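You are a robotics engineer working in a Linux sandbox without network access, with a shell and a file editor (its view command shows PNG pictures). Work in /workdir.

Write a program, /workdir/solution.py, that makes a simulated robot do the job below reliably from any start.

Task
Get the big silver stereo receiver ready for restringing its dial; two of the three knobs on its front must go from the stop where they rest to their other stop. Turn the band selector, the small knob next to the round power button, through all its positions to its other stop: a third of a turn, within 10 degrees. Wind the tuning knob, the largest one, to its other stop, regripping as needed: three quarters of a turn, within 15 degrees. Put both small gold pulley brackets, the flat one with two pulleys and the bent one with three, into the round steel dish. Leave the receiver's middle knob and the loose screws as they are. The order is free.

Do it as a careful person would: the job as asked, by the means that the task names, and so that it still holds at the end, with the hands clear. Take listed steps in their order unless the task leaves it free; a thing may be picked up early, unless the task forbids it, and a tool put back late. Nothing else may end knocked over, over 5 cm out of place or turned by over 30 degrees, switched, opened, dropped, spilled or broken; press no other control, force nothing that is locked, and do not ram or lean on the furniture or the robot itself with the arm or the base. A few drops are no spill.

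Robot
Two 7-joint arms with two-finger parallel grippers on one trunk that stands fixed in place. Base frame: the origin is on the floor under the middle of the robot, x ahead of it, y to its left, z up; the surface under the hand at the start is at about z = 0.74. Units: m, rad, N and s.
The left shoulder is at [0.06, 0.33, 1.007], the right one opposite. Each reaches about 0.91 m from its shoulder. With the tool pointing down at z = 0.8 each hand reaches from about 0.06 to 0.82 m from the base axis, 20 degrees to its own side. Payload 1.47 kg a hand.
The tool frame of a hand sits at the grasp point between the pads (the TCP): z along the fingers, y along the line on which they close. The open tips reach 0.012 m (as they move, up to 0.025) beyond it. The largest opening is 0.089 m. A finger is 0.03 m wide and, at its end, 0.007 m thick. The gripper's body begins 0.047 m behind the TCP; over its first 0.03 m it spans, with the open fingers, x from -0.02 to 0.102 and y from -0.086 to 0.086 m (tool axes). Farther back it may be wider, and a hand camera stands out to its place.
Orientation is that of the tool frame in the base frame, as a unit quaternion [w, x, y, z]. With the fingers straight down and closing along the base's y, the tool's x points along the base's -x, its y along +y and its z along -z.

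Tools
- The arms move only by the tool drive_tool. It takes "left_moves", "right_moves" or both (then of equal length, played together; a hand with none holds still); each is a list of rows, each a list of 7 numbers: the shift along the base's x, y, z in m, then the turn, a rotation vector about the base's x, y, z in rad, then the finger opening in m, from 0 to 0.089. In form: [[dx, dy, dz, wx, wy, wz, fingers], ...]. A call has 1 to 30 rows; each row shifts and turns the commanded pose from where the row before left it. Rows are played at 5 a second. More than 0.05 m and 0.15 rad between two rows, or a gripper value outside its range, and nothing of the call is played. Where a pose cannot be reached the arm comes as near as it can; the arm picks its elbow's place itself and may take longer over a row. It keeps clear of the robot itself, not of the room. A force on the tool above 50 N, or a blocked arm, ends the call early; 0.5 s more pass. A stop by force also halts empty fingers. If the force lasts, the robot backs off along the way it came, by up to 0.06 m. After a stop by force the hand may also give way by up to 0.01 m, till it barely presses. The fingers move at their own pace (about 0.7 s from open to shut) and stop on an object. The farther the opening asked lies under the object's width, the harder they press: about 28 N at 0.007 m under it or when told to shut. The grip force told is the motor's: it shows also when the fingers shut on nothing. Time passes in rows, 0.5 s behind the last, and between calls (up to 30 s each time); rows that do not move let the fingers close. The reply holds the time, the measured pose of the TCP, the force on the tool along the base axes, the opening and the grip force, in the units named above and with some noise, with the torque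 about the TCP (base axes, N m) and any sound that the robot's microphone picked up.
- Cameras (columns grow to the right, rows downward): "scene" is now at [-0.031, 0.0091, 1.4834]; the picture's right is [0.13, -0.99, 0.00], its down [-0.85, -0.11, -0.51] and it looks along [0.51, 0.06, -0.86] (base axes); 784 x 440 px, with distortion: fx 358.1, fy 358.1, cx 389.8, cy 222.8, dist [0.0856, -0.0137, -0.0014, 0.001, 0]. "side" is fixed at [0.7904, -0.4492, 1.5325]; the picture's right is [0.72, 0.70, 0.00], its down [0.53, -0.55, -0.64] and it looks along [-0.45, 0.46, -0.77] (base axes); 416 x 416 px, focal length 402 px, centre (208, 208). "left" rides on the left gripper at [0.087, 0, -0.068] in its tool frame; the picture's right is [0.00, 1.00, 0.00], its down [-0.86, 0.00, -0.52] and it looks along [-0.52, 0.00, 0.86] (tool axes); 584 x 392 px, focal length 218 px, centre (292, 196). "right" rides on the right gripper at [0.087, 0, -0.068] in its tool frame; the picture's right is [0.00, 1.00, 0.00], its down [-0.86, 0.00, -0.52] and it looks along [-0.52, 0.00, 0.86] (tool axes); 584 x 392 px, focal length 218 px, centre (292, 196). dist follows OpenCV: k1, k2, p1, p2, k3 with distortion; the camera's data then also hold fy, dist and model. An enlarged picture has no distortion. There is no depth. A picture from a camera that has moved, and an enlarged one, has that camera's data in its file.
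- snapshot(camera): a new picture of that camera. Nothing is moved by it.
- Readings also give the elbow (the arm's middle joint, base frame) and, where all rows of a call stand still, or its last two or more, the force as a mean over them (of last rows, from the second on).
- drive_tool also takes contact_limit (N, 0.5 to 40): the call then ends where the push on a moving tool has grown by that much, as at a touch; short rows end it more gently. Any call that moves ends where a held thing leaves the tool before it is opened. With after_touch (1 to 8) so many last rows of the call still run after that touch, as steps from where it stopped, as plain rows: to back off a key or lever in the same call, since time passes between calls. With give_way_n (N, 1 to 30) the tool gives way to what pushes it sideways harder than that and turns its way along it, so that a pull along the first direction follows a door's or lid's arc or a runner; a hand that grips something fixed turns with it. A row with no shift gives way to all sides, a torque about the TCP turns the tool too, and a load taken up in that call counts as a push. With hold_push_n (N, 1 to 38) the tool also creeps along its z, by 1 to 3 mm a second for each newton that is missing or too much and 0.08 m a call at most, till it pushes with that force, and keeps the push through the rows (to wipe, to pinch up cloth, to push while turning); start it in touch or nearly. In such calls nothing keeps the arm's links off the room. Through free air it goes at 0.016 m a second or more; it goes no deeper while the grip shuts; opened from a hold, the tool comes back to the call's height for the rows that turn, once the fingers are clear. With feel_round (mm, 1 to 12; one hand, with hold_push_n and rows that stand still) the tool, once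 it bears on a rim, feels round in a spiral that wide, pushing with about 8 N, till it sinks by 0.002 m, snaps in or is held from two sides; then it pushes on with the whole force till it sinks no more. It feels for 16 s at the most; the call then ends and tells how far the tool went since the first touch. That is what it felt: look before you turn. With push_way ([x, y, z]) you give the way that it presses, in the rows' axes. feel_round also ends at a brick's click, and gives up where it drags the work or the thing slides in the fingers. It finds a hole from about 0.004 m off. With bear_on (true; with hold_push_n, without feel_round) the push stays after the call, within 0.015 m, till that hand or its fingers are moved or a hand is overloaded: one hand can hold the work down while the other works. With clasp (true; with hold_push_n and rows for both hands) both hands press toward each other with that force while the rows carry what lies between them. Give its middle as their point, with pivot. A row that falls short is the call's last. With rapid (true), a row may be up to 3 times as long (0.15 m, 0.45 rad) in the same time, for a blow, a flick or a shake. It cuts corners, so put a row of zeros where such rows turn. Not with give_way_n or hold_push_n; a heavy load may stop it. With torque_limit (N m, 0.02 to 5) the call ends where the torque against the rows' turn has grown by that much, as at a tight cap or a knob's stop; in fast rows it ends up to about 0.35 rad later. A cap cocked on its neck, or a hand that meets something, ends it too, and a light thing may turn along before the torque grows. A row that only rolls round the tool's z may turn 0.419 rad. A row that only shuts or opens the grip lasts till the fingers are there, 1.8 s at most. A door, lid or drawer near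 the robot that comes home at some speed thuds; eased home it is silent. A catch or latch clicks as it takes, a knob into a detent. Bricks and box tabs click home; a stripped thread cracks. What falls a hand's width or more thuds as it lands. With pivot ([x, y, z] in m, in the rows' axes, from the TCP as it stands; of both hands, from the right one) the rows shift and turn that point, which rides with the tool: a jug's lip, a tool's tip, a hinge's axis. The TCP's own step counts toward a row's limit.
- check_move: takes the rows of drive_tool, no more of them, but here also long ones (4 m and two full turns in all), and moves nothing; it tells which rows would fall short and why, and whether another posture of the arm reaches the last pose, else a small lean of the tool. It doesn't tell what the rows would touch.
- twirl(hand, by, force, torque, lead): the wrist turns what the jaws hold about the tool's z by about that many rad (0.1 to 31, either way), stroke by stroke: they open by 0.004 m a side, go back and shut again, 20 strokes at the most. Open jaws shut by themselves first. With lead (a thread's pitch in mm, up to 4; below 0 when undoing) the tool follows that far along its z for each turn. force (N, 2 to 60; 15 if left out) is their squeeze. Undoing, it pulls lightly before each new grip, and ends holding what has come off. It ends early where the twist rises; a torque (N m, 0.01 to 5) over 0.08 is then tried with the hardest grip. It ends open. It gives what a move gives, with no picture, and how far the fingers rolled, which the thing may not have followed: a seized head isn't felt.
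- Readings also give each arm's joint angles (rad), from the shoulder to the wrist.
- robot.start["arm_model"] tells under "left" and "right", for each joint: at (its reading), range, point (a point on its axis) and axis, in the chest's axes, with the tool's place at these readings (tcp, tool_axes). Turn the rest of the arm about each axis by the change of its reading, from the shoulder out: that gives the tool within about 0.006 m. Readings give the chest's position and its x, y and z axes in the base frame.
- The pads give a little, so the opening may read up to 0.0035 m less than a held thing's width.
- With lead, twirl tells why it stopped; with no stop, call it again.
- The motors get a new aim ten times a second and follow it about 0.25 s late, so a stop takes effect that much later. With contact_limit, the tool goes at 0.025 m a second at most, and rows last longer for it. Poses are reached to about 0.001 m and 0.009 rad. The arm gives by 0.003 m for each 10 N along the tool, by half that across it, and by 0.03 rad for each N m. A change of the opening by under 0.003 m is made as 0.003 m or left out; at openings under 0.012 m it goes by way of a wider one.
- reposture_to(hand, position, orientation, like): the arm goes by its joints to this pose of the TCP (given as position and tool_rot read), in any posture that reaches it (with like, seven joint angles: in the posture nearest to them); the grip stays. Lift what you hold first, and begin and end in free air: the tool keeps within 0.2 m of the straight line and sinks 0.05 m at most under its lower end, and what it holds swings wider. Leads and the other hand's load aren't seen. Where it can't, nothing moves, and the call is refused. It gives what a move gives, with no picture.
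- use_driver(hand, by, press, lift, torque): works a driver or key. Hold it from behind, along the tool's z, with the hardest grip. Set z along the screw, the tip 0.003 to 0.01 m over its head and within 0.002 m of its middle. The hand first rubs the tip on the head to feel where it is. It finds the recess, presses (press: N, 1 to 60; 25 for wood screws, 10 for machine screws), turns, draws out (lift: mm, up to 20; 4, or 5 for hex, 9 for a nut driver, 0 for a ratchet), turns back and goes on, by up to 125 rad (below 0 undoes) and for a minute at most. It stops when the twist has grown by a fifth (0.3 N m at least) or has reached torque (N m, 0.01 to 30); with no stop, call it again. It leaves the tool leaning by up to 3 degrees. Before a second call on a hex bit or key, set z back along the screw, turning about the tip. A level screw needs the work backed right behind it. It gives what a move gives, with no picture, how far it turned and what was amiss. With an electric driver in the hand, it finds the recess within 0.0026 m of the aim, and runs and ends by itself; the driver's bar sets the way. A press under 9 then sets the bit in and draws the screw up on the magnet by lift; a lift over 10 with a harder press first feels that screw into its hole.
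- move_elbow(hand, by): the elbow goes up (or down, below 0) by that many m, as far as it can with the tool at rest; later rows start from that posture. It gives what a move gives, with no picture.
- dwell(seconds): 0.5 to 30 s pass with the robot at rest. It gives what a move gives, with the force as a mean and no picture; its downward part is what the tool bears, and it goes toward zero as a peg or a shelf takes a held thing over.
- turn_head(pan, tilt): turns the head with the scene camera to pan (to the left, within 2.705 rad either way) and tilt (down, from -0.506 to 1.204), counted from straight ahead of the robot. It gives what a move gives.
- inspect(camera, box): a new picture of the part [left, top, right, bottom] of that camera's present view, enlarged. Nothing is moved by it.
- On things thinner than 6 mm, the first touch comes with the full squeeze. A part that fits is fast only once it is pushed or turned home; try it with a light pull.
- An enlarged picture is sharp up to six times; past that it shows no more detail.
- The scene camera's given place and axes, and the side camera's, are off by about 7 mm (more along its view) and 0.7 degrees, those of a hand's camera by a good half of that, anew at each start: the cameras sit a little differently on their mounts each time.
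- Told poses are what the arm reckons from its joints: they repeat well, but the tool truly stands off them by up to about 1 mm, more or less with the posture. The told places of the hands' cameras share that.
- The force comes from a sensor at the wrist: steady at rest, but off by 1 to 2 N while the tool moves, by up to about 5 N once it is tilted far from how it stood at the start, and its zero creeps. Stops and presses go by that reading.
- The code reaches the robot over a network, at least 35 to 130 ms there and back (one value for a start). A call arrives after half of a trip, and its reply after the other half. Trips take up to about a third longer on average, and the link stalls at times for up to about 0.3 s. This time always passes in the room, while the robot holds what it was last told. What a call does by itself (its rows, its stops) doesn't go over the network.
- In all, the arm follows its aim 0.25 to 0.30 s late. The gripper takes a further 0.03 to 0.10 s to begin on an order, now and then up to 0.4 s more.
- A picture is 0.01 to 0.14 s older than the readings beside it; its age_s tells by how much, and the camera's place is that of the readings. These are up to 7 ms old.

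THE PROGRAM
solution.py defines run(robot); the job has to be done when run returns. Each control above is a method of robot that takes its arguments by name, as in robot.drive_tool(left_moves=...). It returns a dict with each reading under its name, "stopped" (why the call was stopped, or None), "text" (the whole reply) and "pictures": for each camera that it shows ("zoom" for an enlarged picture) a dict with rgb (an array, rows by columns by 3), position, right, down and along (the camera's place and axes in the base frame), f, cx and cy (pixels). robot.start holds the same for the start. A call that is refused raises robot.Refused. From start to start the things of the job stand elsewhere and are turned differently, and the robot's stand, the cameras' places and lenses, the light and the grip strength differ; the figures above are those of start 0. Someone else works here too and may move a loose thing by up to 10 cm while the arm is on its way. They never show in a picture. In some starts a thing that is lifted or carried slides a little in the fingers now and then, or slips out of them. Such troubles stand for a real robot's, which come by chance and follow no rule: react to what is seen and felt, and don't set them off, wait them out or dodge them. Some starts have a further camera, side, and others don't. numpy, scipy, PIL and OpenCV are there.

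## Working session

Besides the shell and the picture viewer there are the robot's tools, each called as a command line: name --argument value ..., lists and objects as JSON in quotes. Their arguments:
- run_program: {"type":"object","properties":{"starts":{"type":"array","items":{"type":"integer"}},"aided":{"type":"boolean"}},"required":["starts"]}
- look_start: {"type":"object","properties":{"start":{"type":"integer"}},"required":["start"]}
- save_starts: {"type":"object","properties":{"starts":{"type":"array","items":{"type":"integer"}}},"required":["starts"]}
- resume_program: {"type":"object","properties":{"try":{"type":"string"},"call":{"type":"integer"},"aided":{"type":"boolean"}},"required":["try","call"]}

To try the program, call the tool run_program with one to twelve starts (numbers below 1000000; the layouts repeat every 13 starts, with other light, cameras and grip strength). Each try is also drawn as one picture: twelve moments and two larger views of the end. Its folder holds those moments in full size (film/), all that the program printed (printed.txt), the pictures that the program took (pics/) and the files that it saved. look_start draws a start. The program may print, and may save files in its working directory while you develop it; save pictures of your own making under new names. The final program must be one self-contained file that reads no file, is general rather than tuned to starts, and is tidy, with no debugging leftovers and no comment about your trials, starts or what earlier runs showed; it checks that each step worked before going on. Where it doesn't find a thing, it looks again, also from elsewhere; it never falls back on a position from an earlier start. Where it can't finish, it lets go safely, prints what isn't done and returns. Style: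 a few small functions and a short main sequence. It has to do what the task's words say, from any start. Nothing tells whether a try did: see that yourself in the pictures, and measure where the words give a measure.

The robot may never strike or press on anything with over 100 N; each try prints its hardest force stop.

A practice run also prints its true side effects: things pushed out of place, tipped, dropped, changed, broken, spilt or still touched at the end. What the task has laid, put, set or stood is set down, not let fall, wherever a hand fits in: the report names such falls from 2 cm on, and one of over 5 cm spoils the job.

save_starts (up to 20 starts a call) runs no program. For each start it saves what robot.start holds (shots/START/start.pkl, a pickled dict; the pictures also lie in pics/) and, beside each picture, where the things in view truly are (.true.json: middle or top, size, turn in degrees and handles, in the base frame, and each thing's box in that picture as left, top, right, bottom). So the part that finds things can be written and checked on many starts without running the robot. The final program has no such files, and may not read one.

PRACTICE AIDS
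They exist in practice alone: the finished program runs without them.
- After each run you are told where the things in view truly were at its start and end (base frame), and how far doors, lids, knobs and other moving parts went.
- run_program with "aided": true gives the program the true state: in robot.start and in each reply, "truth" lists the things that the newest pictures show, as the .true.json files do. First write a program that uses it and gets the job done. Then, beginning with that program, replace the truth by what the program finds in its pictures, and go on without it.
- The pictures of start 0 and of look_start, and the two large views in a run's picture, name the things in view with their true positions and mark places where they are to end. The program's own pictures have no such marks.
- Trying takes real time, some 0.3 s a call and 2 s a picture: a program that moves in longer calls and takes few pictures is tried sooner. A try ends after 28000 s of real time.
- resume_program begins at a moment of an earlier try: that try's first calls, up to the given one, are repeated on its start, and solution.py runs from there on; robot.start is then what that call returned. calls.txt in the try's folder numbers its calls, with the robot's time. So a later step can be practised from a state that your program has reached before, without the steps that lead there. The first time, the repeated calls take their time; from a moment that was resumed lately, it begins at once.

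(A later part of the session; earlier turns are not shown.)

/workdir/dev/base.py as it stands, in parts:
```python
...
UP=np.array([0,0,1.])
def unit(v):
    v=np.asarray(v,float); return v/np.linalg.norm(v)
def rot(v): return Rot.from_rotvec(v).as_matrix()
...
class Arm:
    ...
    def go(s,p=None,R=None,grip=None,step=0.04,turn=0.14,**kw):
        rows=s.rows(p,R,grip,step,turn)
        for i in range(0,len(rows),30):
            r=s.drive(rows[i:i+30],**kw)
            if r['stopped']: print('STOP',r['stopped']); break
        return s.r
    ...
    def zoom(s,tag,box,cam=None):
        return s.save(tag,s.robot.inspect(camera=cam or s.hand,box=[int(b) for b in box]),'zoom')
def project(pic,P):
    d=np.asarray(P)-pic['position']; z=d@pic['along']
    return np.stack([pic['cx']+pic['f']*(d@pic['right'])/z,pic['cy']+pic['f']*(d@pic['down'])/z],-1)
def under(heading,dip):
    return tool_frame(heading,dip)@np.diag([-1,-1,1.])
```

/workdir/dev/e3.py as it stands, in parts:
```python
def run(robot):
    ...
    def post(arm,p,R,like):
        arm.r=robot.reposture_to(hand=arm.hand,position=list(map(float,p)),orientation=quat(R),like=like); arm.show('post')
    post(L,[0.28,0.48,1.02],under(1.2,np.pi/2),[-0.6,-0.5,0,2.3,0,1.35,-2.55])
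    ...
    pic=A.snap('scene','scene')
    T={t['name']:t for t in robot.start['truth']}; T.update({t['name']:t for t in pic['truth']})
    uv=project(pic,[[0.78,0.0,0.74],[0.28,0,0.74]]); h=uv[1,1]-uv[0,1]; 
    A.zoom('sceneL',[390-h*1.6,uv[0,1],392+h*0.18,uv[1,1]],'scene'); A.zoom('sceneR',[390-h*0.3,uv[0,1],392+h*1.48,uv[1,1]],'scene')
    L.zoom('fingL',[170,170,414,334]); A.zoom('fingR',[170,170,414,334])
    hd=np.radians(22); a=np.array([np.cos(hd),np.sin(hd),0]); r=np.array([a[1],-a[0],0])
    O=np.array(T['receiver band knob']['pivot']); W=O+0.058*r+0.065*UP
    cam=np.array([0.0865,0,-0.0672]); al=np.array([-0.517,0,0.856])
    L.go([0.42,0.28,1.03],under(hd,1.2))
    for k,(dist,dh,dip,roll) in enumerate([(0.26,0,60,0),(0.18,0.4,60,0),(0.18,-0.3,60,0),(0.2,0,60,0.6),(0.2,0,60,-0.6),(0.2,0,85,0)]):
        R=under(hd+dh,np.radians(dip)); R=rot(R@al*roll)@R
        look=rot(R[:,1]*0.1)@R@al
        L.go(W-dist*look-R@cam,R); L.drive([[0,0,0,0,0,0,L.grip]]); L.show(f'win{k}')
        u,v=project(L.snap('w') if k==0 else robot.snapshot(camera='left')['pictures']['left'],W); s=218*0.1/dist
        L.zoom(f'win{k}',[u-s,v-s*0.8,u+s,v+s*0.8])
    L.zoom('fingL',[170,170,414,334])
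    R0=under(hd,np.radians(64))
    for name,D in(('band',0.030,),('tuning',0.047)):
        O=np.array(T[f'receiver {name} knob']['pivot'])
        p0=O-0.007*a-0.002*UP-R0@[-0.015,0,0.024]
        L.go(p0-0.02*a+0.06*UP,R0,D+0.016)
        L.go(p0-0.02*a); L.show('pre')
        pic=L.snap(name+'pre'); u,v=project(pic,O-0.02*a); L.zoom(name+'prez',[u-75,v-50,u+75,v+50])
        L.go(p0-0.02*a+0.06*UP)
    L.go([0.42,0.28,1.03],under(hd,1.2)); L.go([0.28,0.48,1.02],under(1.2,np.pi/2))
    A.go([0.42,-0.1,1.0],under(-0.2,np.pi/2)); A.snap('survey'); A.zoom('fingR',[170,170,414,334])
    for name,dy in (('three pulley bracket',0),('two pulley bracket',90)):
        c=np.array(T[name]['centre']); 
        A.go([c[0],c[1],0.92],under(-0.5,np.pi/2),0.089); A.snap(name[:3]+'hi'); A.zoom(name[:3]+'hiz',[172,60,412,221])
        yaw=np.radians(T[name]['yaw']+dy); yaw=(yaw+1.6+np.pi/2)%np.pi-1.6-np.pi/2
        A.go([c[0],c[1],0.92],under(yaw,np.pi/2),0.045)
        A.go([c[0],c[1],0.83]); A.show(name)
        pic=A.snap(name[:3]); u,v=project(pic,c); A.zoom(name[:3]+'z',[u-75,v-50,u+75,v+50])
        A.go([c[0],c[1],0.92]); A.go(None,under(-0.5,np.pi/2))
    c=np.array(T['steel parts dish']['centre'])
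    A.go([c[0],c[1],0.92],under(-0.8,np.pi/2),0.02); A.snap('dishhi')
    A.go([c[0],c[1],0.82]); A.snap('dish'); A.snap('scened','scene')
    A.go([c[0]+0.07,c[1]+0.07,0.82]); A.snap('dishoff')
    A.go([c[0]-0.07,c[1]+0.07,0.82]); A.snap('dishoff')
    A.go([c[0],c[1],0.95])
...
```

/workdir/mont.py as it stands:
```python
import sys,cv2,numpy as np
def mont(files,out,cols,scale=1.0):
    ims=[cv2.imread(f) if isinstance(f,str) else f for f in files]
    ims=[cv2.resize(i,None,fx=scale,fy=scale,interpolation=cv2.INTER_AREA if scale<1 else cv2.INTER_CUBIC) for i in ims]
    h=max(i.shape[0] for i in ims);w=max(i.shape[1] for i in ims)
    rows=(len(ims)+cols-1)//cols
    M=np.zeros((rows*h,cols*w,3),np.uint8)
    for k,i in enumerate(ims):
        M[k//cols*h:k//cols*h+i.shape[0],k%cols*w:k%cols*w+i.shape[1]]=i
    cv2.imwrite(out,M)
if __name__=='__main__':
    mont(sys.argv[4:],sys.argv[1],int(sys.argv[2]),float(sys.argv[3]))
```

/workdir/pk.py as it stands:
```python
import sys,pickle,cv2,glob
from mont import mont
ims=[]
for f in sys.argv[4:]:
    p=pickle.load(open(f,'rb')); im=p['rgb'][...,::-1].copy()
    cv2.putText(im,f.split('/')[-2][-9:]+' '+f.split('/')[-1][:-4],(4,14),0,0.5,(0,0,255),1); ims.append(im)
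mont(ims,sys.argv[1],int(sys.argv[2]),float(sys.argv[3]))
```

View /workdir/v/a.png

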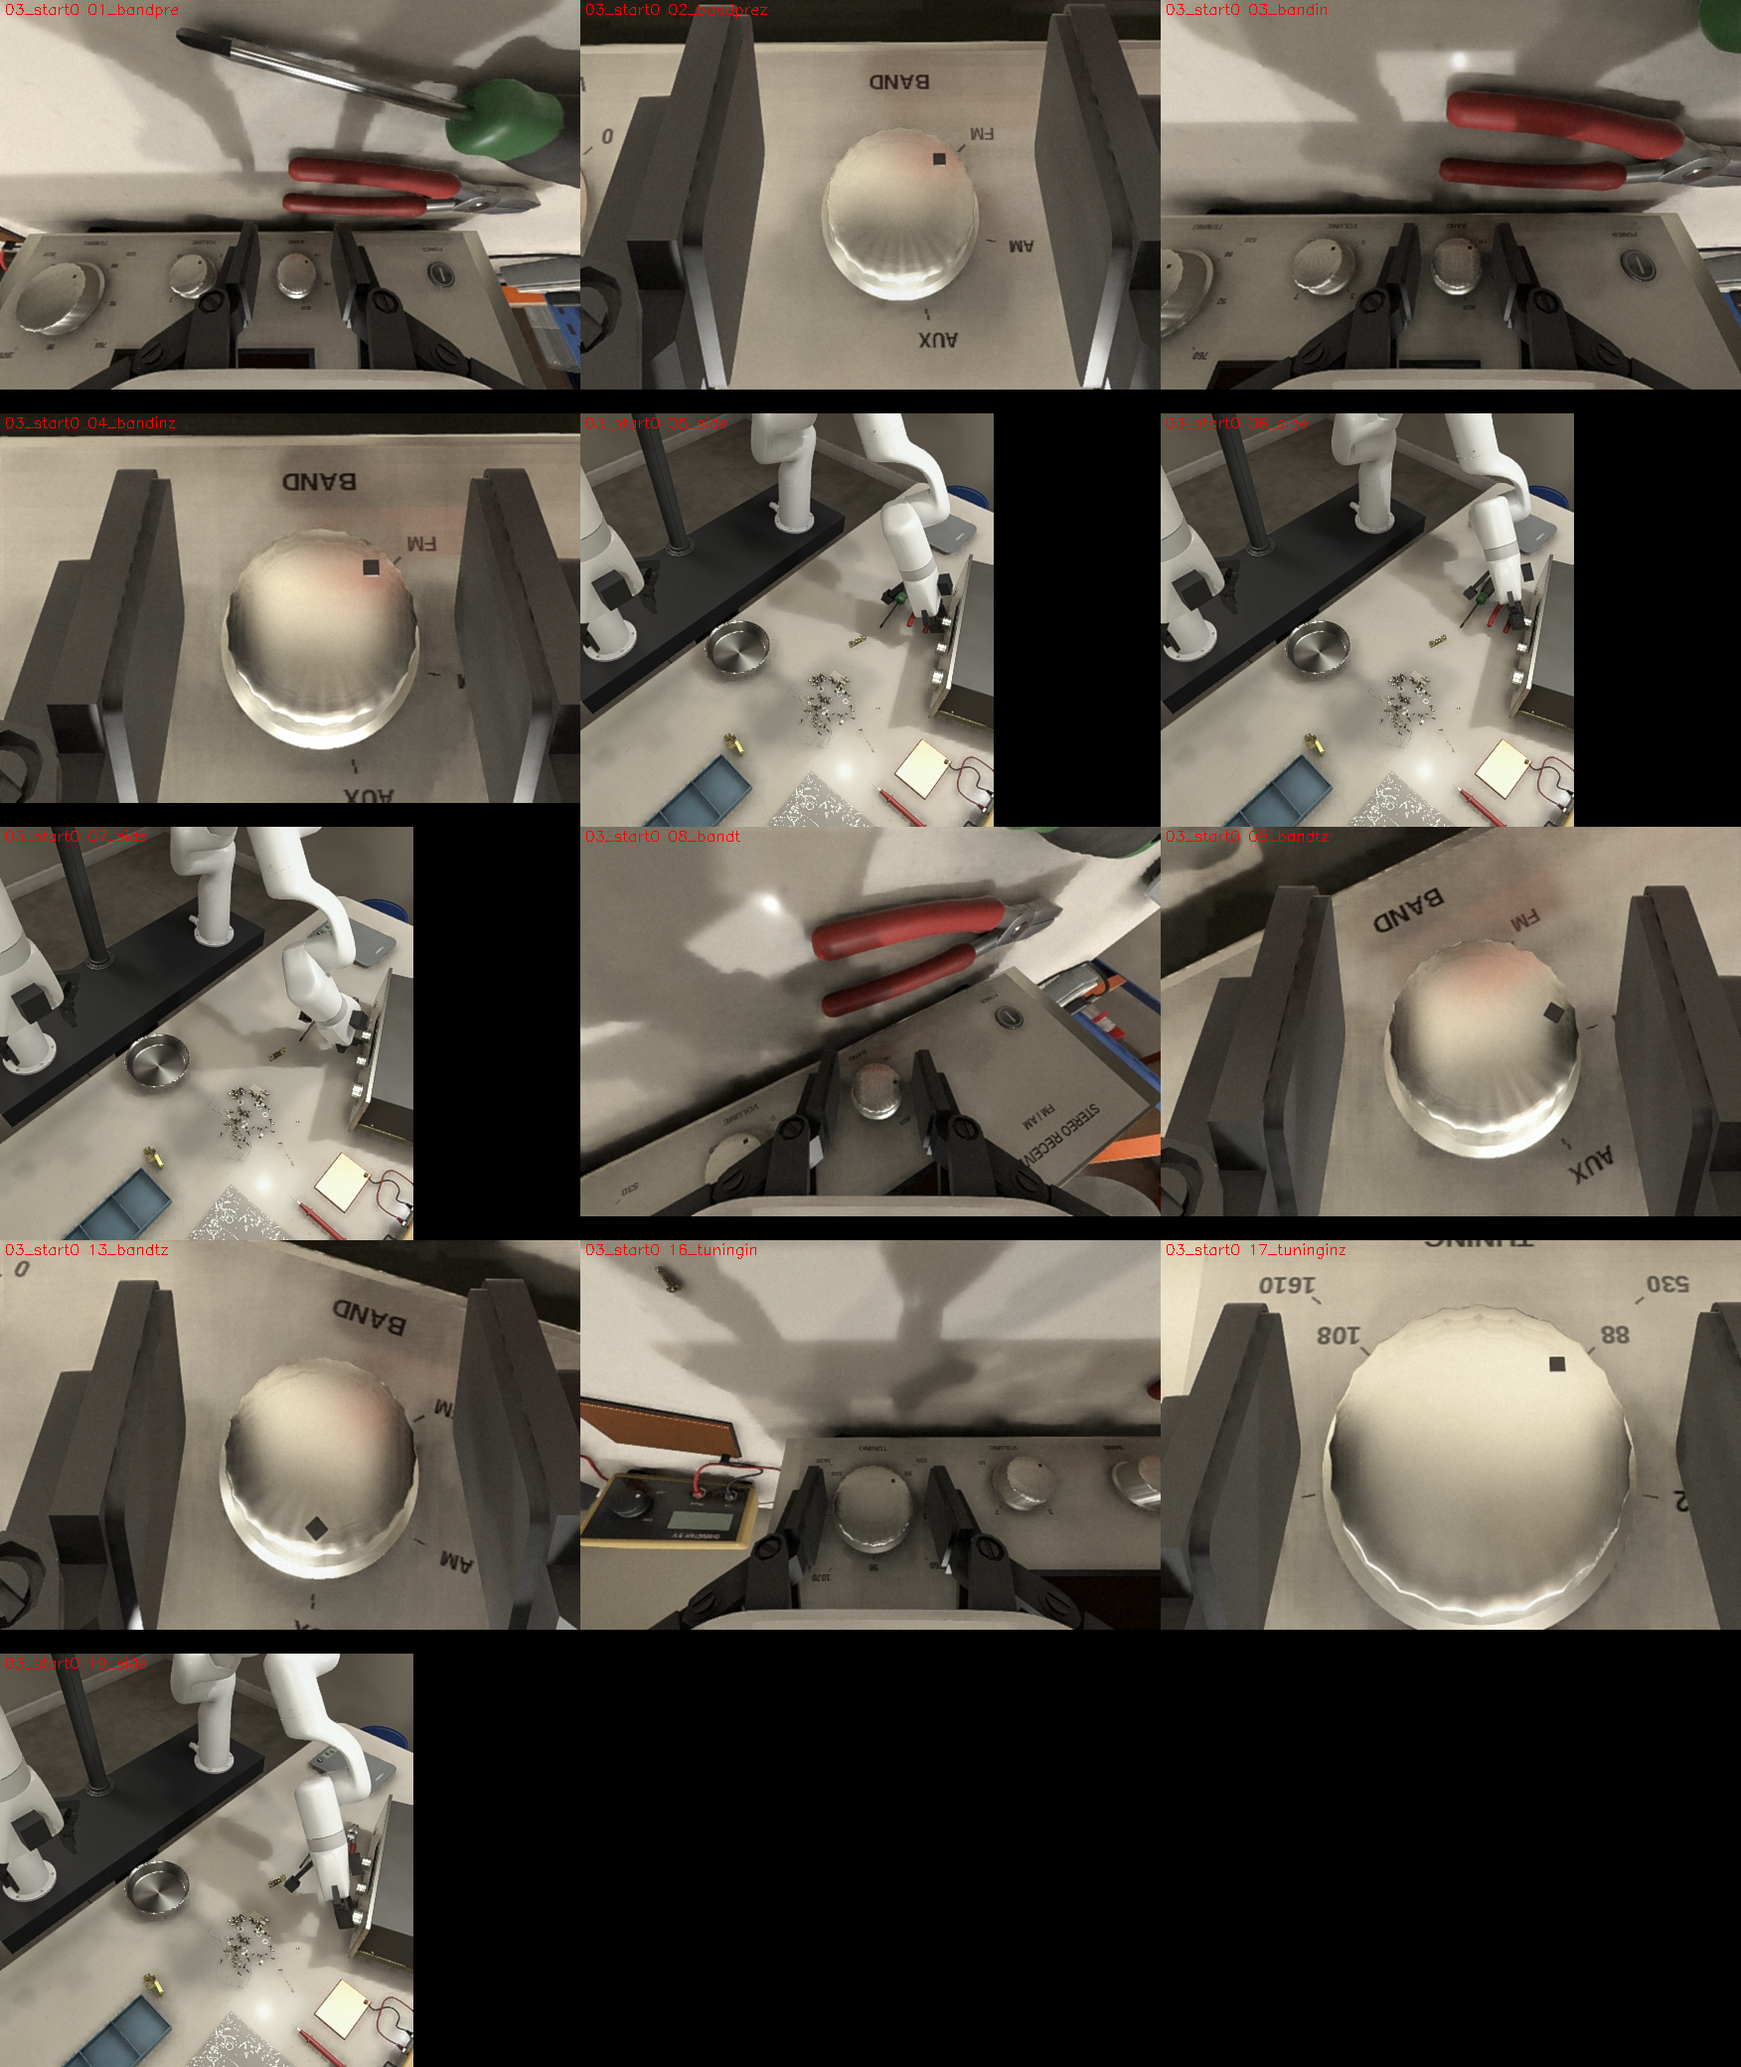

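```bash
cd /workdir; D=runs/004_start3; python3 pk.py v/a.png 4 0.7 $D/{01_fingL,02_sceneL,03_sceneR,04_fingR,03_win0,04_win1,05_win2,06_fingR,11_bandprez,08_thrhiz,10_thrz,14_twoz,15_dishhi,16_dish,18_dishoff}.pkl runs/004_start7/10_thrz.pkl
```

```text
(no output)
```

View /workdir/v/a.png

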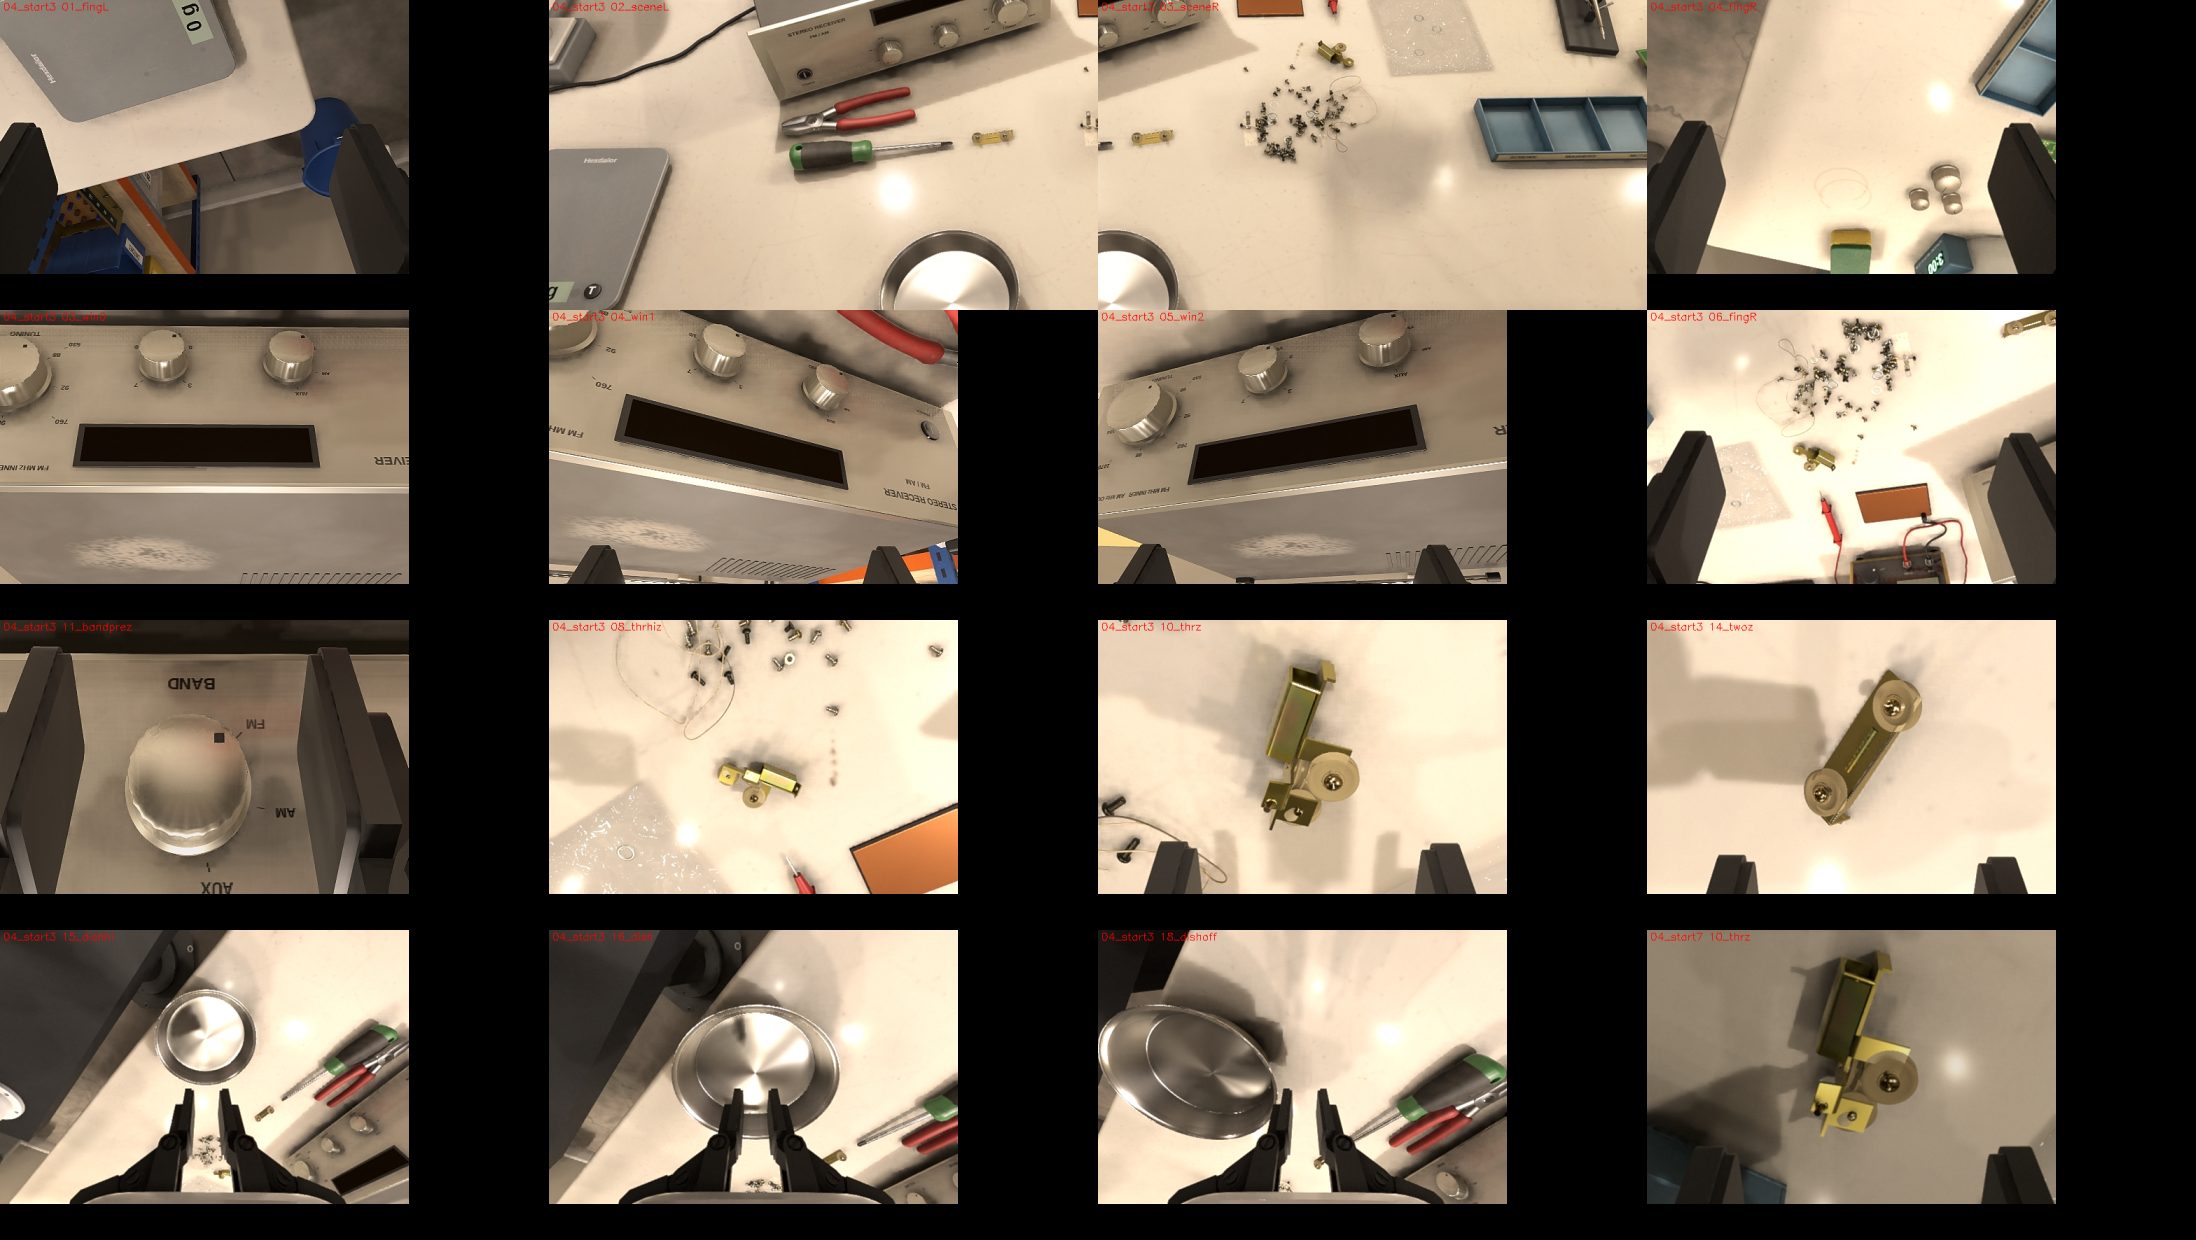

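```bash
cd /workdir; cat > dev/ba.py <<'E'
import sys,glob; sys.path.insert(0,'/workdir/dev')
from base import *
from scipy.optimize import least_squares
from scipy.ndimage import map_coordinates,gaussian_filter1d
MOUNT=np.array([0.0865,0,-0.0672])
def cam(pic,e,mode):
    R=pic['R']; Q=rot(R@e[3:]); c=dict(pic)
    c['position']=(pic['position'] if mode==0 else pic['p']+R@MOUNT)+R@e[:3]
    for k in('right','down','along'): c[k]=Q@unit(pic[k])
    return c
def grey(pic): return np.sqrt(pic['rgb'].mean(2)+5.)
def samp(g,uv): return map_coordinates(g,[uv[...,1]-0.5,uv[...,0]-0.5],order=1,mode='nearest')
def outline(x,w,h):
    a=np.array([np.cos(x[3]),np.sin(x[3]),0]); r=np.array([a[1],-a[0],0])
    t=np.linspace(-0.9,0.9,20); t2=np.linspace(-0.7,0.7,10)
    P=[x[:3]+r*w*k+UP*h*s for s in(1,-1) for k in t]+[x[:3]+r*w*s+UP*h*k for s in(1,-1) for k in t2]
    N=[UP*s for s in(1,-1) for k in t]+[r*s for s in(1,-1) for k in t2]
    return np.array(P),np.array(N)
def find(pic,P,N,reach):
    t=np.linspace(-reach,reach,161); uv=project(pic,P[:,None]+t[:,None]*N[:,None])
    d=gaussian_filter1d(samp(pic['rgb'].mean(2),uv),0.0003/(t[1]-t[0]),axis=1,order=1)
    return uv[np.arange(len(P)),d.argmax(1)]
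def res(pic,P,N,uv):
    T=np.cross(N,np.cross(N[0],N[-1])); p=project(pic,P); t=project(pic,P+1e-3*T)-p; t/=np.linalg.norm(t,axis=1)[:,None]
    d=uv-p; return (d[:,0]*t[:,1]-d[:,1]*t[:,0])/pic['f']*0.2*1000
def solve(D,mode,wh=None):
    T=pickle.load(open(D+'/truth.pk','rb')); pics=[pickle.load(open(f,'rb')) for f in sorted(glob.glob(D+'/*win?.pkl'))]
    hd=np.radians(22); a=np.array([np.cos(hd),np.sin(hd),0]); r=np.array([a[1],-a[0],0])
    O=np.array(T['receiver band knob']['pivot']); W=O+0.058*r+0.064*UP
    x=np.r_[W,hd,0.07,0.015,np.zeros(6)]
    if wh is not None: x[4:6]=wh
    obs=[]
    for p in pics:   # per view fit
        y=x[:4].copy()
        for reach in(0.012,0.005,0.0025):
            uv=find(p,*outline(y,*x[4:6]),reach)
            y=least_squares(lambda y:res(p,*outline(y,*x[4:6]),uv),y,loss='soft_l1',f_scale=0.3,x_scale=0.001).x
        obs.append(uv)
    f=lambda x:np.r_[np.concatenate([res(cam(p,x[6:],mode),*outline(x[:4],*(x[4:6] if wh is None else wh)),uv) for p,uv in zip(pics,obs)]),x[6:9]/0.004*0.5,x[9:]/0.005*0.5]
    s=least_squares(f,x,loss='soft_l1',f_scale=0.5,x_scale=0.001); x=s.x
    print(D,mode,'rel',np.round([(x[:3]-O)@r*1e3,(x[:3]-O)@a*1e3,(x[2]-O[2])*1e3],1),'yaw %.2f'%np.degrees(x[3]),'wh',x[4:6]*2e3,'cam',(x[6:9]*1e3).round(1),np.degrees(x[9:]).round(2),'rms',np.abs(s.fun[:-6]).reshape(len(pics),-1).mean(1).round(2))
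    return x
if __name__=='__main__':
  for D in sorted(glob.glob('runs/00[45]_*')):
    for m in(0,1): solve(D,m)
E
python3 dev/ba.py; sed -i "s/; arm.show('post')//; s/; L.show(f'win{k}')//; s/; L.show('pre')//; s/; A.show(name)//" dev/e3.py
python3 - <<'E'
s=open('/workdir/dev/e3.py').read()
s=s.replace("L.go([0.42,0.28,1.03],under(hd,1.2))\n    for k","L.go([0.30,0.2,0.93],under(0.1,np.pi/2+0.4)); L.zoom('fingC',[170,170,414,334])\n    L.go([0.42,0.28,1.03],under(hd,1.2))\n    for k")
open('/workdir/dev/e3.py','w').write(s)
E
cat dev/base.py dev/e3.py > solution.py
```

```text
runs/004_start3 0 rel [60.4 -1.8 64. ] yaw 21.16 wh [140.6898  30.5072] cam [ 3.7  0.2 -0.2] [-0.49 -0.43  0.06] rms [0.36 0.17 0.6  6.1  0.57 0.21]
runs/004_start3 1 rel [61.1 -1.5 64.8] yaw 21.21 wh [140.1254  30.4557] cam [ 3.3  0.3 -0.9] [-0.4  -0.35  0.07] rms [0.35 0.18 0.8  5.85 0.48 0.23]
runs/004_start7 0 rel [56.   1.  71.3] yaw 22.23 wh [143.8229  32.5543] cam [-6.6  0.2 -6.2] [ 0.31  1.61 -0.74] rms [0.61 2.66 2.86 2.43 0.8  0.78]
runs/004_start7 1 rel [55.4  1.7 71.9] yaw 22.32 wh [144.1028  32.6763] cam [-6.6  0.6 -7.4] [ 0.27  1.61 -0.78] rms [0.62 2.77 2.83 2.45 0.81 0.77]
```

run_program --starts '[14,17,6,22,10]' --aided true

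```text
start 14: the program ran to its end; ended at 80 s after 79 calls; force stops 0; side effects: none; picture: runs/005_start14/film.png
truly, at the start (base frame, m): receiver band knob middle [0.638, 0.196, 0.79], turned to 0.0 degrees (shut 0.0, open 120.0); receiver tuning knob middle [0.703, 0.033, 0.804], turned to 0.0 degrees (shut 0.0, open 270.0); three pulley bracket middle [0.586, -0.321, 0.753], turned 76.0 degrees; steel parts dish middle [0.292, -0.005, 0.761], turned 94.0 degrees; two pulley bracket middle [0.509, -0.004, 0.746], turned 103.0 degrees; cross screwdriver middle [0.505, 0.21, 0.755], turned -82.0 degrees; snapped dial cord middle [0.547, -0.196, 0.751]; dial pointer carriage middle [0.538, -0.071, 0.747], turned -86.0 degrees; dial cord pulley middle [0.488, 0.0, 0.749], turned to -0.0 degrees (shut 0.0, open 360.0); dial cord pulley middle [0.521, -0.013, 0.749], turned to -0.0 degrees (shut 0.0, open 360.0); receiver power button middle [0.602, 0.305, 0.79], slid to -0.0 (shut 0.0, open 0.002); pliers middle [0.572, 0.253, 0.748], turned 105.0 degrees; dial cord pulley middle [0.593, -0.326, 0.756], turned to -0.0 degrees (shut 0.0, open 360.0); receiver volume knob middle [0.668, 0.121, 0.79], turned to 0.0 degrees (shut 0.0, open 270.0); parts scale tare button middle [0.314, 0.495, 0.759], slid to -0.0 (shut 0.0, open 0.002); stereo receiver middle [0.781, 0.21, 0.812], turned -68.0 degrees
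truly, at the end (base frame, m): receiver band knob middle [0.638, 0.196, 0.79], turned to 0.0 degrees (shut 0.0, open 120.0); receiver tuning knob middle [0.703, 0.033, 0.804], turned to 0.0 degrees (shut 0.0, open 270.0); three pulley bracket middle [0.586, -0.321, 0.753], turned 76.0 degrees; steel parts dish middle [0.36, 0.013, 0.761], turned 91.0 degrees; two pulley bracket middle [0.509, -0.004, 0.746], turned 103.0 degrees; parts scale tare button middle [0.314, 0.495, 0.759], slid to -0.0 (shut 0.0, open 0.002); dial cord pulley middle [0.488, 0.0, 0.749], turned to -0.0 degrees (shut 0.0, open 360.0); parts scale middle [0.4, 0.55, 0.749], turned -90.0 degrees; dial cord pulley middle [0.521, -0.013, 0.749], turned to -0.0 degrees (shut 0.0, open 360.0); dial pointer carriage middle [0.538, -0.071, 0.747], turned -86.0 degrees; cross screwdriver middle [0.505, 0.21, 0.755], turned -82.0 degrees; snapped dial cord middle [0.547, -0.196, 0.751]; 6 mm pan head screw middle [0.645, -0.072, 0.742], turned 125.0 degrees; receiver volume knob middle [0.668, 0.121, 0.79], turned to 0.0 degrees (shut 0.0, open 270.0); pliers middle [0.572, 0.253, 0.748], turned 105.0 degrees; receiver power button middle [0.602, 0.305, 0.79], slid to -0.0 (shut 0.0, open 0.002)
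truly, parts that move: receiver band knob turns from 0 (shut) to 120 (open) degrees: 0 at the start, 0 to 0 on the way, 0 at the end; receiver tuning knob turns from 0 (shut) to 270 (open) degrees: 0 at the start, 0 to 0 on the way, 0 at the end; dial cord pulley turns from 0 (shut) to 360 (open) degrees: -0 at the start, -0 to -0 on the way, -0 at the end; dial cord pulley turns from 0 (shut) to 360 (open) degrees: -0 at the start, -0 to -0 on the way, -0 at the end; receiver power button slides from 0 (shut) to 2 (open) mm: -0 at the start, -0 to -0 on the way, -0 at the end; dial cord pulley turns from 0 (shut) to 360 (open) degrees: -0 at the start, -0 to -0 on the way, -0 at the end; receiver volume knob turns from 0 (shut) to 270 (open) degrees: 0 at the start, 0 to 0 on the way, 0 at the end; parts scale tare button slides from 0 (shut) to 2 (open) mm: -0 at the start, -0 to -0 on the way, -0 at the end

start 17: the program ran to its end; ended at 78 s after 79 calls; force stops 0; side effects: none; picture: runs/005_start17/film.png
truly, at the start (base frame, m): receiver band knob middle [0.638, 0.296, 0.79], turned to 0.0 degrees (shut 0.0, open 120.0); receiver tuning knob middle [0.703, 0.133, 0.804], turned to 0.0 degrees (shut 0.0, open 270.0); three pulley bracket middle [0.601, -0.221, 0.753], turned -79.0 degrees; steel parts dish middle [0.341, 0.275, 0.761], turned -163.0 degrees; two pulley bracket middle [0.501, 0.091, 0.746], turned 120.0 degrees; snapped dial cord middle [0.547, -0.096, 0.751]; dial pointer carriage middle [0.538, 0.029, 0.747], turned -86.0 degrees; cross screwdriver middle [0.505, 0.31, 0.755], turned -82.0 degrees; receiver power button middle [0.602, 0.405, 0.79], slid to -0.0 (shut 0.0, open 0.002); dial cord pulley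 middle [0.478, 0.089, 0.749], turned to -0.0 degrees (shut 0.0, open 360.0); dial cord pulley middle [0.514, 0.086, 0.749], turned to -0.0 degrees (shut 0.0, open 360.0); snapped dial cord middle [0.6, -0.098, 0.748]; pliers middle [0.572, 0.353, 0.748], turned 105.0 degrees; dial cord pulley middle [0.592, -0.22, 0.756], turned to -0.0 degrees (shut 0.0, open 360.0); receiver volume knob middle [0.668, 0.221, 0.79], turned to 0.0 degrees (shut 0.0, open 270.0); parts scale tare button middle [0.314, 0.595, 0.759], slid to -0.0 (shut 0.0, open 0.002)
truly, at the end (base frame, m): receiver band knob middle [0.638, 0.296, 0.79], turned to 0.0 degrees (shut 0.0, open 120.0); receiver tuning knob middle [0.703, 0.133, 0.804], turned to 0.0 degrees (shut 0.0, open 270.0); three pulley bracket middle [0.601, -0.221, 0.753], turned -79.0 degrees; steel parts dish middle [0.341, 0.275, 0.761], turned -163.0 degrees; two pulley bracket middle [0.501, 0.091, 0.746], turned 120.0 degrees; cross screwdriver middle [0.505, 0.31, 0.755], turned -82.0 degrees; parts scale tare button middle [0.314, 0.595, 0.759], slid to -0.0 (shut 0.0, open 0.002); dial cord pulley middle [0.478, 0.089, 0.749], turned to -0.0 degrees (shut 0.0, open 360.0); pliers middle [0.572, 0.353, 0.748], turned 105.0 degrees; dial cord pulley middle [0.514, 0.086, 0.749], turned to -0.0 degrees (shut 0.0, open 360.0); receiver power button middle [0.602, 0.405, 0.79], slid to -0.0 (shut 0.0, open 0.002); parts scale middle [0.4, 0.65, 0.749], turned -90.0 degrees; receiver volume knob middle [0.668, 0.221, 0.79], turned to 0.0 degrees (shut 0.0, open 270.0); 5 mm pan head screw middle [0.504, 0.009, 0.742], turned -162.0 degrees; 4 mm pan head screw middle [0.547, 0.038, 0.742], turned -164.0 degrees; 7 mm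 pan head screw middle [0.499, 0.003, 0.742], turned 179.0 degrees
truly, parts that move: receiver band knob turns from 0 (shut) to 120 (open) degrees: 0 at the start, 0 to 0 on the way, 0 at the end; receiver tuning knob turns from 0 (shut) to 270 (open) degrees: 0 at the start, 0 to 0 on the way, 0 at the end; receiver power button slides from 0 (shut) to 2 (open) mm: -0 at the start, -0 to -0 on the way, -0 at the end; dial cord pulley turns from 0 (shut) to 360 (open) degrees: -0 at the start, -0 to -0 on the way, -0 at the end; dial cord pulley turns from 0 (shut) to 360 (open) degrees: -0 at the start, -0 to -0 on the way, -0 at the end; dial cord pulley turns from 0 (shut) to 360 (open) degrees: -0 at the start, -0 to -0 on the way, -0 at the end; receiver volume knob turns from 0 (shut) to 270 (open) degrees: 0 at the start, 0 to 0 on the way, 0 at the end; parts scale tare button slides from 0 (shut) to 2 (open) mm: -0 at the start, -0 to -0 on the way, -0 at the end

start 6: the program ran to its end; ended at 75 s after 79 calls; force stops 0; side effects: none; picture: runs/005_start6/film.png
truly, at the start (base frame, m): receiver band knob middle [0.688, 0.246, 0.79], turned to 0.0 degrees (shut 0.0, open 120.0); receiver tuning knob middle [0.753, 0.083, 0.804], turned to 0.0 degrees (shut 0.0, open 270.0); three pulley bracket middle [0.541, -0.218, 0.753], turned -166.0 degrees; steel parts dish middle [0.352, 0.246, 0.761], turned 64.0 degrees; two pulley bracket middle [0.571, 0.037, 0.746], turned -136.0 degrees; cross screwdriver middle [0.555, 0.26, 0.755], turned -82.0 degrees; receiver power button middle [0.652, 0.355, 0.79], slid to -0.0 (shut 0.0, open 0.002); pliers middle [0.622, 0.303, 0.748], turned 105.0 degrees; dial cord pulley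 middle [0.573, 0.051, 0.749], turned to -0.0 degrees (shut 0.0, open 360.0); receiver volume knob middle [0.718, 0.171, 0.79], turned to 0.0 degrees (shut 0.0, open 270.0); dial cord pulley middle [0.542, -0.209, 0.756], turned to -0.0 degrees (shut 0.0, open 360.0); dial cord pulley middle [0.579, 0.016, 0.749], turned to -0.0 degrees (shut 0.0, open 360.0); parts scale tare button middle [0.364, 0.545, 0.759], slid to -0.0 (shut 0.0, open 0.002); dial cord pulley middle [0.562, -0.214, 0.744], turned to 0.0 degrees (shut 0.0, open 360.0); snapped dial cord middle [0.597, -0.146, 0.751]; dial pointer carriage middle [0.588, -0.021, 0.747], turned -86.0 degrees
truly, at the end (base frame, m): receiver band knob middle [0.688, 0.246, 0.79], turned to 0.0 degrees (shut 0.0, open 120.0); receiver tuning knob middle [0.753, 0.083, 0.804], turned to 0.0 degrees (shut 0.0, open 270.0); three pulley bracket middle [0.541, -0.218, 0.753], turned -166.0 degrees; steel parts dish middle [0.352, 0.246, 0.761], turned 64.0 degrees; two pulley bracket middle [0.571, 0.037, 0.746], turned -136.0 degrees; parts scale tare button middle [0.364, 0.545, 0.759], slid to -0.0 (shut 0.0, open 0.002); cross screwdriver middle [0.555, 0.26, 0.755], turned -82.0 degrees; parts scale middle [0.45, 0.6, 0.749], turned -90.0 degrees; pliers middle [0.622, 0.303, 0.748], turned 105.0 degrees; dial cord pulley middle [0.573, 0.051, 0.749], turned to -0.0 degrees (shut 0.0, open 360.0); receiver power button middle [0.652, 0.355, 0.79], slid to -0.0 (shut 0.0, open 0.002); dial cord pulley middle [0.579, 0.016, 0.749], turned to -0.0 degrees (shut 0.0, open 360.0); receiver volume knob middle [0.718, 0.171, 0.79], turned to 0.0 degrees (shut 0.0, open 270.0); 5 mm pan head screw middle [0.554, -0.041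, 0.742], turned -162.0 degrees; 4 mm pan head screw middle [0.597, -0.012, 0.742], turned -164.0 degrees; dial pointer carriage middle [0.588, -0.021, 0.747], turned -86.0 degrees
truly, parts that move: receiver band knob turns from 0 (shut) to 120 (open) degrees: 0 at the start, 0 to 0 on the way, 0 at the end; receiver tuning knob turns from 0 (shut) to 270 (open) degrees: 0 at the start, 0 to 0 on the way, 0 at the end; receiver power button slides from 0 (shut) to 2 (open) mm: -0 at the start, -0 to -0 on the way, -0 at the end; dial cord pulley turns from 0 (shut) to 360 (open) degrees: -0 at the start, -0 to -0 on the way, -0 at the end; receiver volume knob turns from 0 (shut) to 270 (open) degrees: 0 at the start, 0 to 0 on the way, 0 at the end; dial cord pulley turns from 0 (shut) to 360 (open) degrees: -0 at the start, -0 to -0 on the way, -0 at the end; dial cord pulley turns from 0 (shut) to 360 (open) degrees: -0 at the start, -0 to -0 on the way, -0 at the end; parts scale tare button slides from 0 (shut) to 2 (open) mm: -0 at the start, -0 to -0 on the way, -0 at the end

start 22: the program ran to its end; ended at 82 s after 79 calls; force stops 0; side effects: none; picture: runs/005_start22/film.png
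truly, at the start (base frame, m): receiver band knob middle [0.638, 0.246, 0.79], turned to 0.0 degrees (shut 0.0, open 120.0); receiver tuning knob middle [0.703, 0.083, 0.804], turned to 0.0 degrees (shut 0.0, open 270.0); three pulley bracket middle [0.495, -0.262, 0.753], turned -178.0 degrees; steel parts dish middle [0.353, -0.103, 0.761], turned -137.0 degrees; two pulley bracket middle [0.504, 0.035, 0.746], turned -61.0 degrees; dial cord pulley middle [0.498, -0.254, 0.756], turned to -0.0 degrees (shut 0.0, open 360.0); dial cord pulley middle [0.517, -0.263, 0.744], turned to 0.0 degrees (shut 0.0, open 360.0); snapped dial cord middle [0.547, -0.146, 0.751]; snapped dial cord middle [0.6, -0.148, 0.748]; 12.8 mm crowned washer middle [0.564, -0.104, 0.74], turned -56.0 degrees; parts scale tare button middle [0.314, 0.545, 0.759], slid to -0.0 (shut 0.0, open 0.002); parts scale middle [0.4, 0.6, 0.749], turned -90.0 degrees; sorting tray middle [0.528, -0.435, 0.75], turned -90.0 degrees; zip bag middle [0.714, -0.292, 0.742], its own corners [[0.637, -0.372, 0.744], [0.798, -0.364, 0.745], [0.79, -0.214, 0.743], [0.63, -0.223, 0.745]], 100% lying open; 13 mm flat washer middle [0.523, -0.071, 0.74], turned -39.0 degrees; 12.8 mm crowned washer middle [0.561, -0.052, 0.74], turned -73.0 degrees
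truly, at the end (base frame, m): receiver band knob middle [0.638, 0.246, 0.79], turned to 0.0 degrees (shut 0.0, open 120.0); receiver tuning knob middle [0.703, 0.083, 0.804], turned to 0.0 degrees (shut 0.0, open 270.0); three pulley bracket middle [0.495, -0.262, 0.753], turned -178.0 degrees; steel parts dish middle [0.353, -0.103, 0.761], turned -137.0 degrees; two pulley bracket middle [0.504, 0.035, 0.746], turned -61.0 degrees; parts scale tare button middle [0.314, 0.545, 0.759], slid to -0.0 (shut 0.0, open 0.002); snapped dial cord middle [0.547, -0.146, 0.751]; dial cord pulley middle [0.491, 0.041, 0.749], turned to -0.0 degrees (shut 0.0, open 360.0); dial cord pulley middle [0.498, -0.254, 0.756], turned to -0.0 degrees (shut 0.0, open 360.0); dial pointer carriage middle [0.538, -0.021, 0.747], turned -86.0 degrees; dial cord pulley middle [0.527, 0.037, 0.749], turned to -0.0 degrees (shut 0.0, open 360.0); parts scale middle [0.4, 0.6, 0.749], turned -90.0 degrees; 6 mm pan head screw middle [0.645, -0.022, 0.742], turned 125.0 degrees; cross screwdriver middle [0.505, 0.26, 0.755], turned -82.0 degrees; receiver power button middle [0.602, 0.355, 0.79], slid to -0.0 (shut 0.0, open 0.002); sorting tray middle [0.528, -0.435, 0.75], turned -90.0 degrees
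truly, parts that move: receiver band knob turns from 0 (shut) to 120 (open) degrees: 0 at the start, 0 to 0 on the way, 0 at the end; receiver tuning knob turns from 0 (shut) to 270 (open) degrees: 0 at the start, 0 to 0 on the way, 0 at the end; dial cord pulley turns from 0 (shut) to 360 (open) degrees: -0 at the start, -0 to -0 on the way, -0 at the end; dial cord pulley turns from 0 (shut) to 360 (open) degrees: 0 at the start, 0 to 0 on the way, 0 at the end; parts scale tare button slides from 0 (shut) to 2 (open) mm: -0 at the start, -0 to -0 on the way, -0 at the end; receiver power button slides from 0 (shut) to 2 (open) mm: -0 at the start, -0 to -0 on the way, -0 at the end; dial cord pulley turns from 0 (shut) to 360 (open) degrees: -0 at the start, -0 to -0 on the way, -0 at the end; dial cord pulley turns from 0 (shut) to 360 (open) degrees: -0 at the start, -0 to -0 on the way, -0 at the end

start 10: the program ran to its end; ended at 70 s after 79 calls; force stops 0; side effects: none; picture: runs/005_start10/film.png
truly, at the start (base frame, m): receiver band knob middle [0.638, 0.246, 0.79], turned to 0.0 degrees (shut 0.0, open 120.0); receiver tuning knob middle [0.703, 0.083, 0.804], turned to 0.0 degrees (shut 0.0, open 270.0); three pulley bracket middle [0.541, -0.209, 0.753], turned -92.0 degrees; steel parts dish middle [0.351, 0.05, 0.761], turned 19.0 degrees; two pulley bracket middle [0.492, 0.042, 0.746], turned -149.0 degrees; cross screwdriver middle [0.505, 0.26, 0.755], turned -82.0 degrees; dial cord pulley middle [0.533, -0.206, 0.756], turned to -0.0 degrees (shut 0.0, open 360.0); snapped dial cord middle [0.547, -0.146, 0.751]; dial cord pulley middle [0.542, -0.203, 0.747], turned to -0.0 degrees (shut 0.0, open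 360.0); receiver power button middle [0.602, 0.355, 0.79], slid to -0.0 (shut 0.0, open 0.002); pliers middle [0.572, 0.303, 0.748], turned 105.0 degrees; dial cord pulley middle [0.497, 0.056, 0.749], turned to -0.0 degrees (shut 0.0, open 360.0); dial pointer carriage middle [0.538, -0.021, 0.747], turned -86.0 degrees; dial cord pulley middle [0.494, 0.02, 0.749], turned to -0.0 degrees (shut 0.0, open 360.0); receiver volume knob middle [0.668, 0.171, 0.79], turned to 0.0 degrees (shut 0.0, open 270.0); sorting tray middle [0.528, -0.435, 0.75], turned -90.0 degrees
truly, at the end (base frame, m): receiver band knob middle [0.638, 0.246, 0.79], turned to 0.0 degrees (shut 0.0, open 120.0); receiver tuning knob middle [0.703, 0.083, 0.804], turned to 0.0 degrees (shut 0.0, open 270.0); three pulley bracket middle [0.541, -0.209, 0.753], turned -92.0 degrees; steel parts dish middle [0.351, 0.05, 0.761], turned 19.0 degrees; two pulley bracket middle [0.492, 0.042, 0.746], turned -149.0 degrees; dial cord pulley middle [0.497, 0.056, 0.749], turned to -0.0 degrees (shut 0.0, open 360.0); dial cord pulley middle [0.494, 0.02, 0.749], turned to -0.0 degrees (shut 0.0, open 360.0); parts scale tare button middle [0.314, 0.545, 0.759], slid to -0.0 (shut 0.0, open 0.002); dial pointer carriage middle [0.538, -0.021, 0.747], turned -86.0 degrees; parts scale middle [0.4, 0.6, 0.749], turned -90.0 degrees; cross screwdriver middle [0.505, 0.26, 0.755], turned -82.0 degrees; snapped dial cord middle [0.547, -0.146, 0.751]; 6 mm pan head screw middle [0.645, -0.022, 0.742], turned 125.0 degrees; dial cord pulley middle [0.533, -0.206, 0.756], turned to -0.0 degrees (shut 0.0, open 360.0); receiver volume knob middle [0.668, 0.171, 0.79], turned to 0.0 degrees (shut 0.0, open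 270.0); pliers middle [0.572, 0.303, 0.748], turned 105.0 degrees
truly, parts that move: receiver band knob turns from 0 (shut) to 120 (open) degrees: 0 at the start, 0 to 0 on the way, 0 at the end; receiver tuning knob turns from 0 (shut) to 270 (open) degrees: 0 at the start, 0 to 0 on the way, 0 at the end; dial cord pulley turns from 0 (shut) to 360 (open) degrees: -0 at the start, -0 to -0 on the way, -0 at the end; dial cord pulley turns from 0 (shut) to 360 (open) degrees: -0 at the start, -0 to -0 on the way, -0 at the end; receiver power button slides from 0 (shut) to 2 (open) mm: -0 at the start, -0 to -0 on the way, -0 at the end; dial cord pulley turns from 0 (shut) to 360 (open) degrees: -0 at the start, -0 to -0 on the way, -0 at the end; dial cord pulley turns from 0 (shut) to 360 (open) degrees: -0 at the start, -0 to -0 on the way, -0 at the end; receiver volume knob turns from 0 (shut) to 270 (open) degrees: 0 at the start, 0 to 0 on the way, 0 at the end
```

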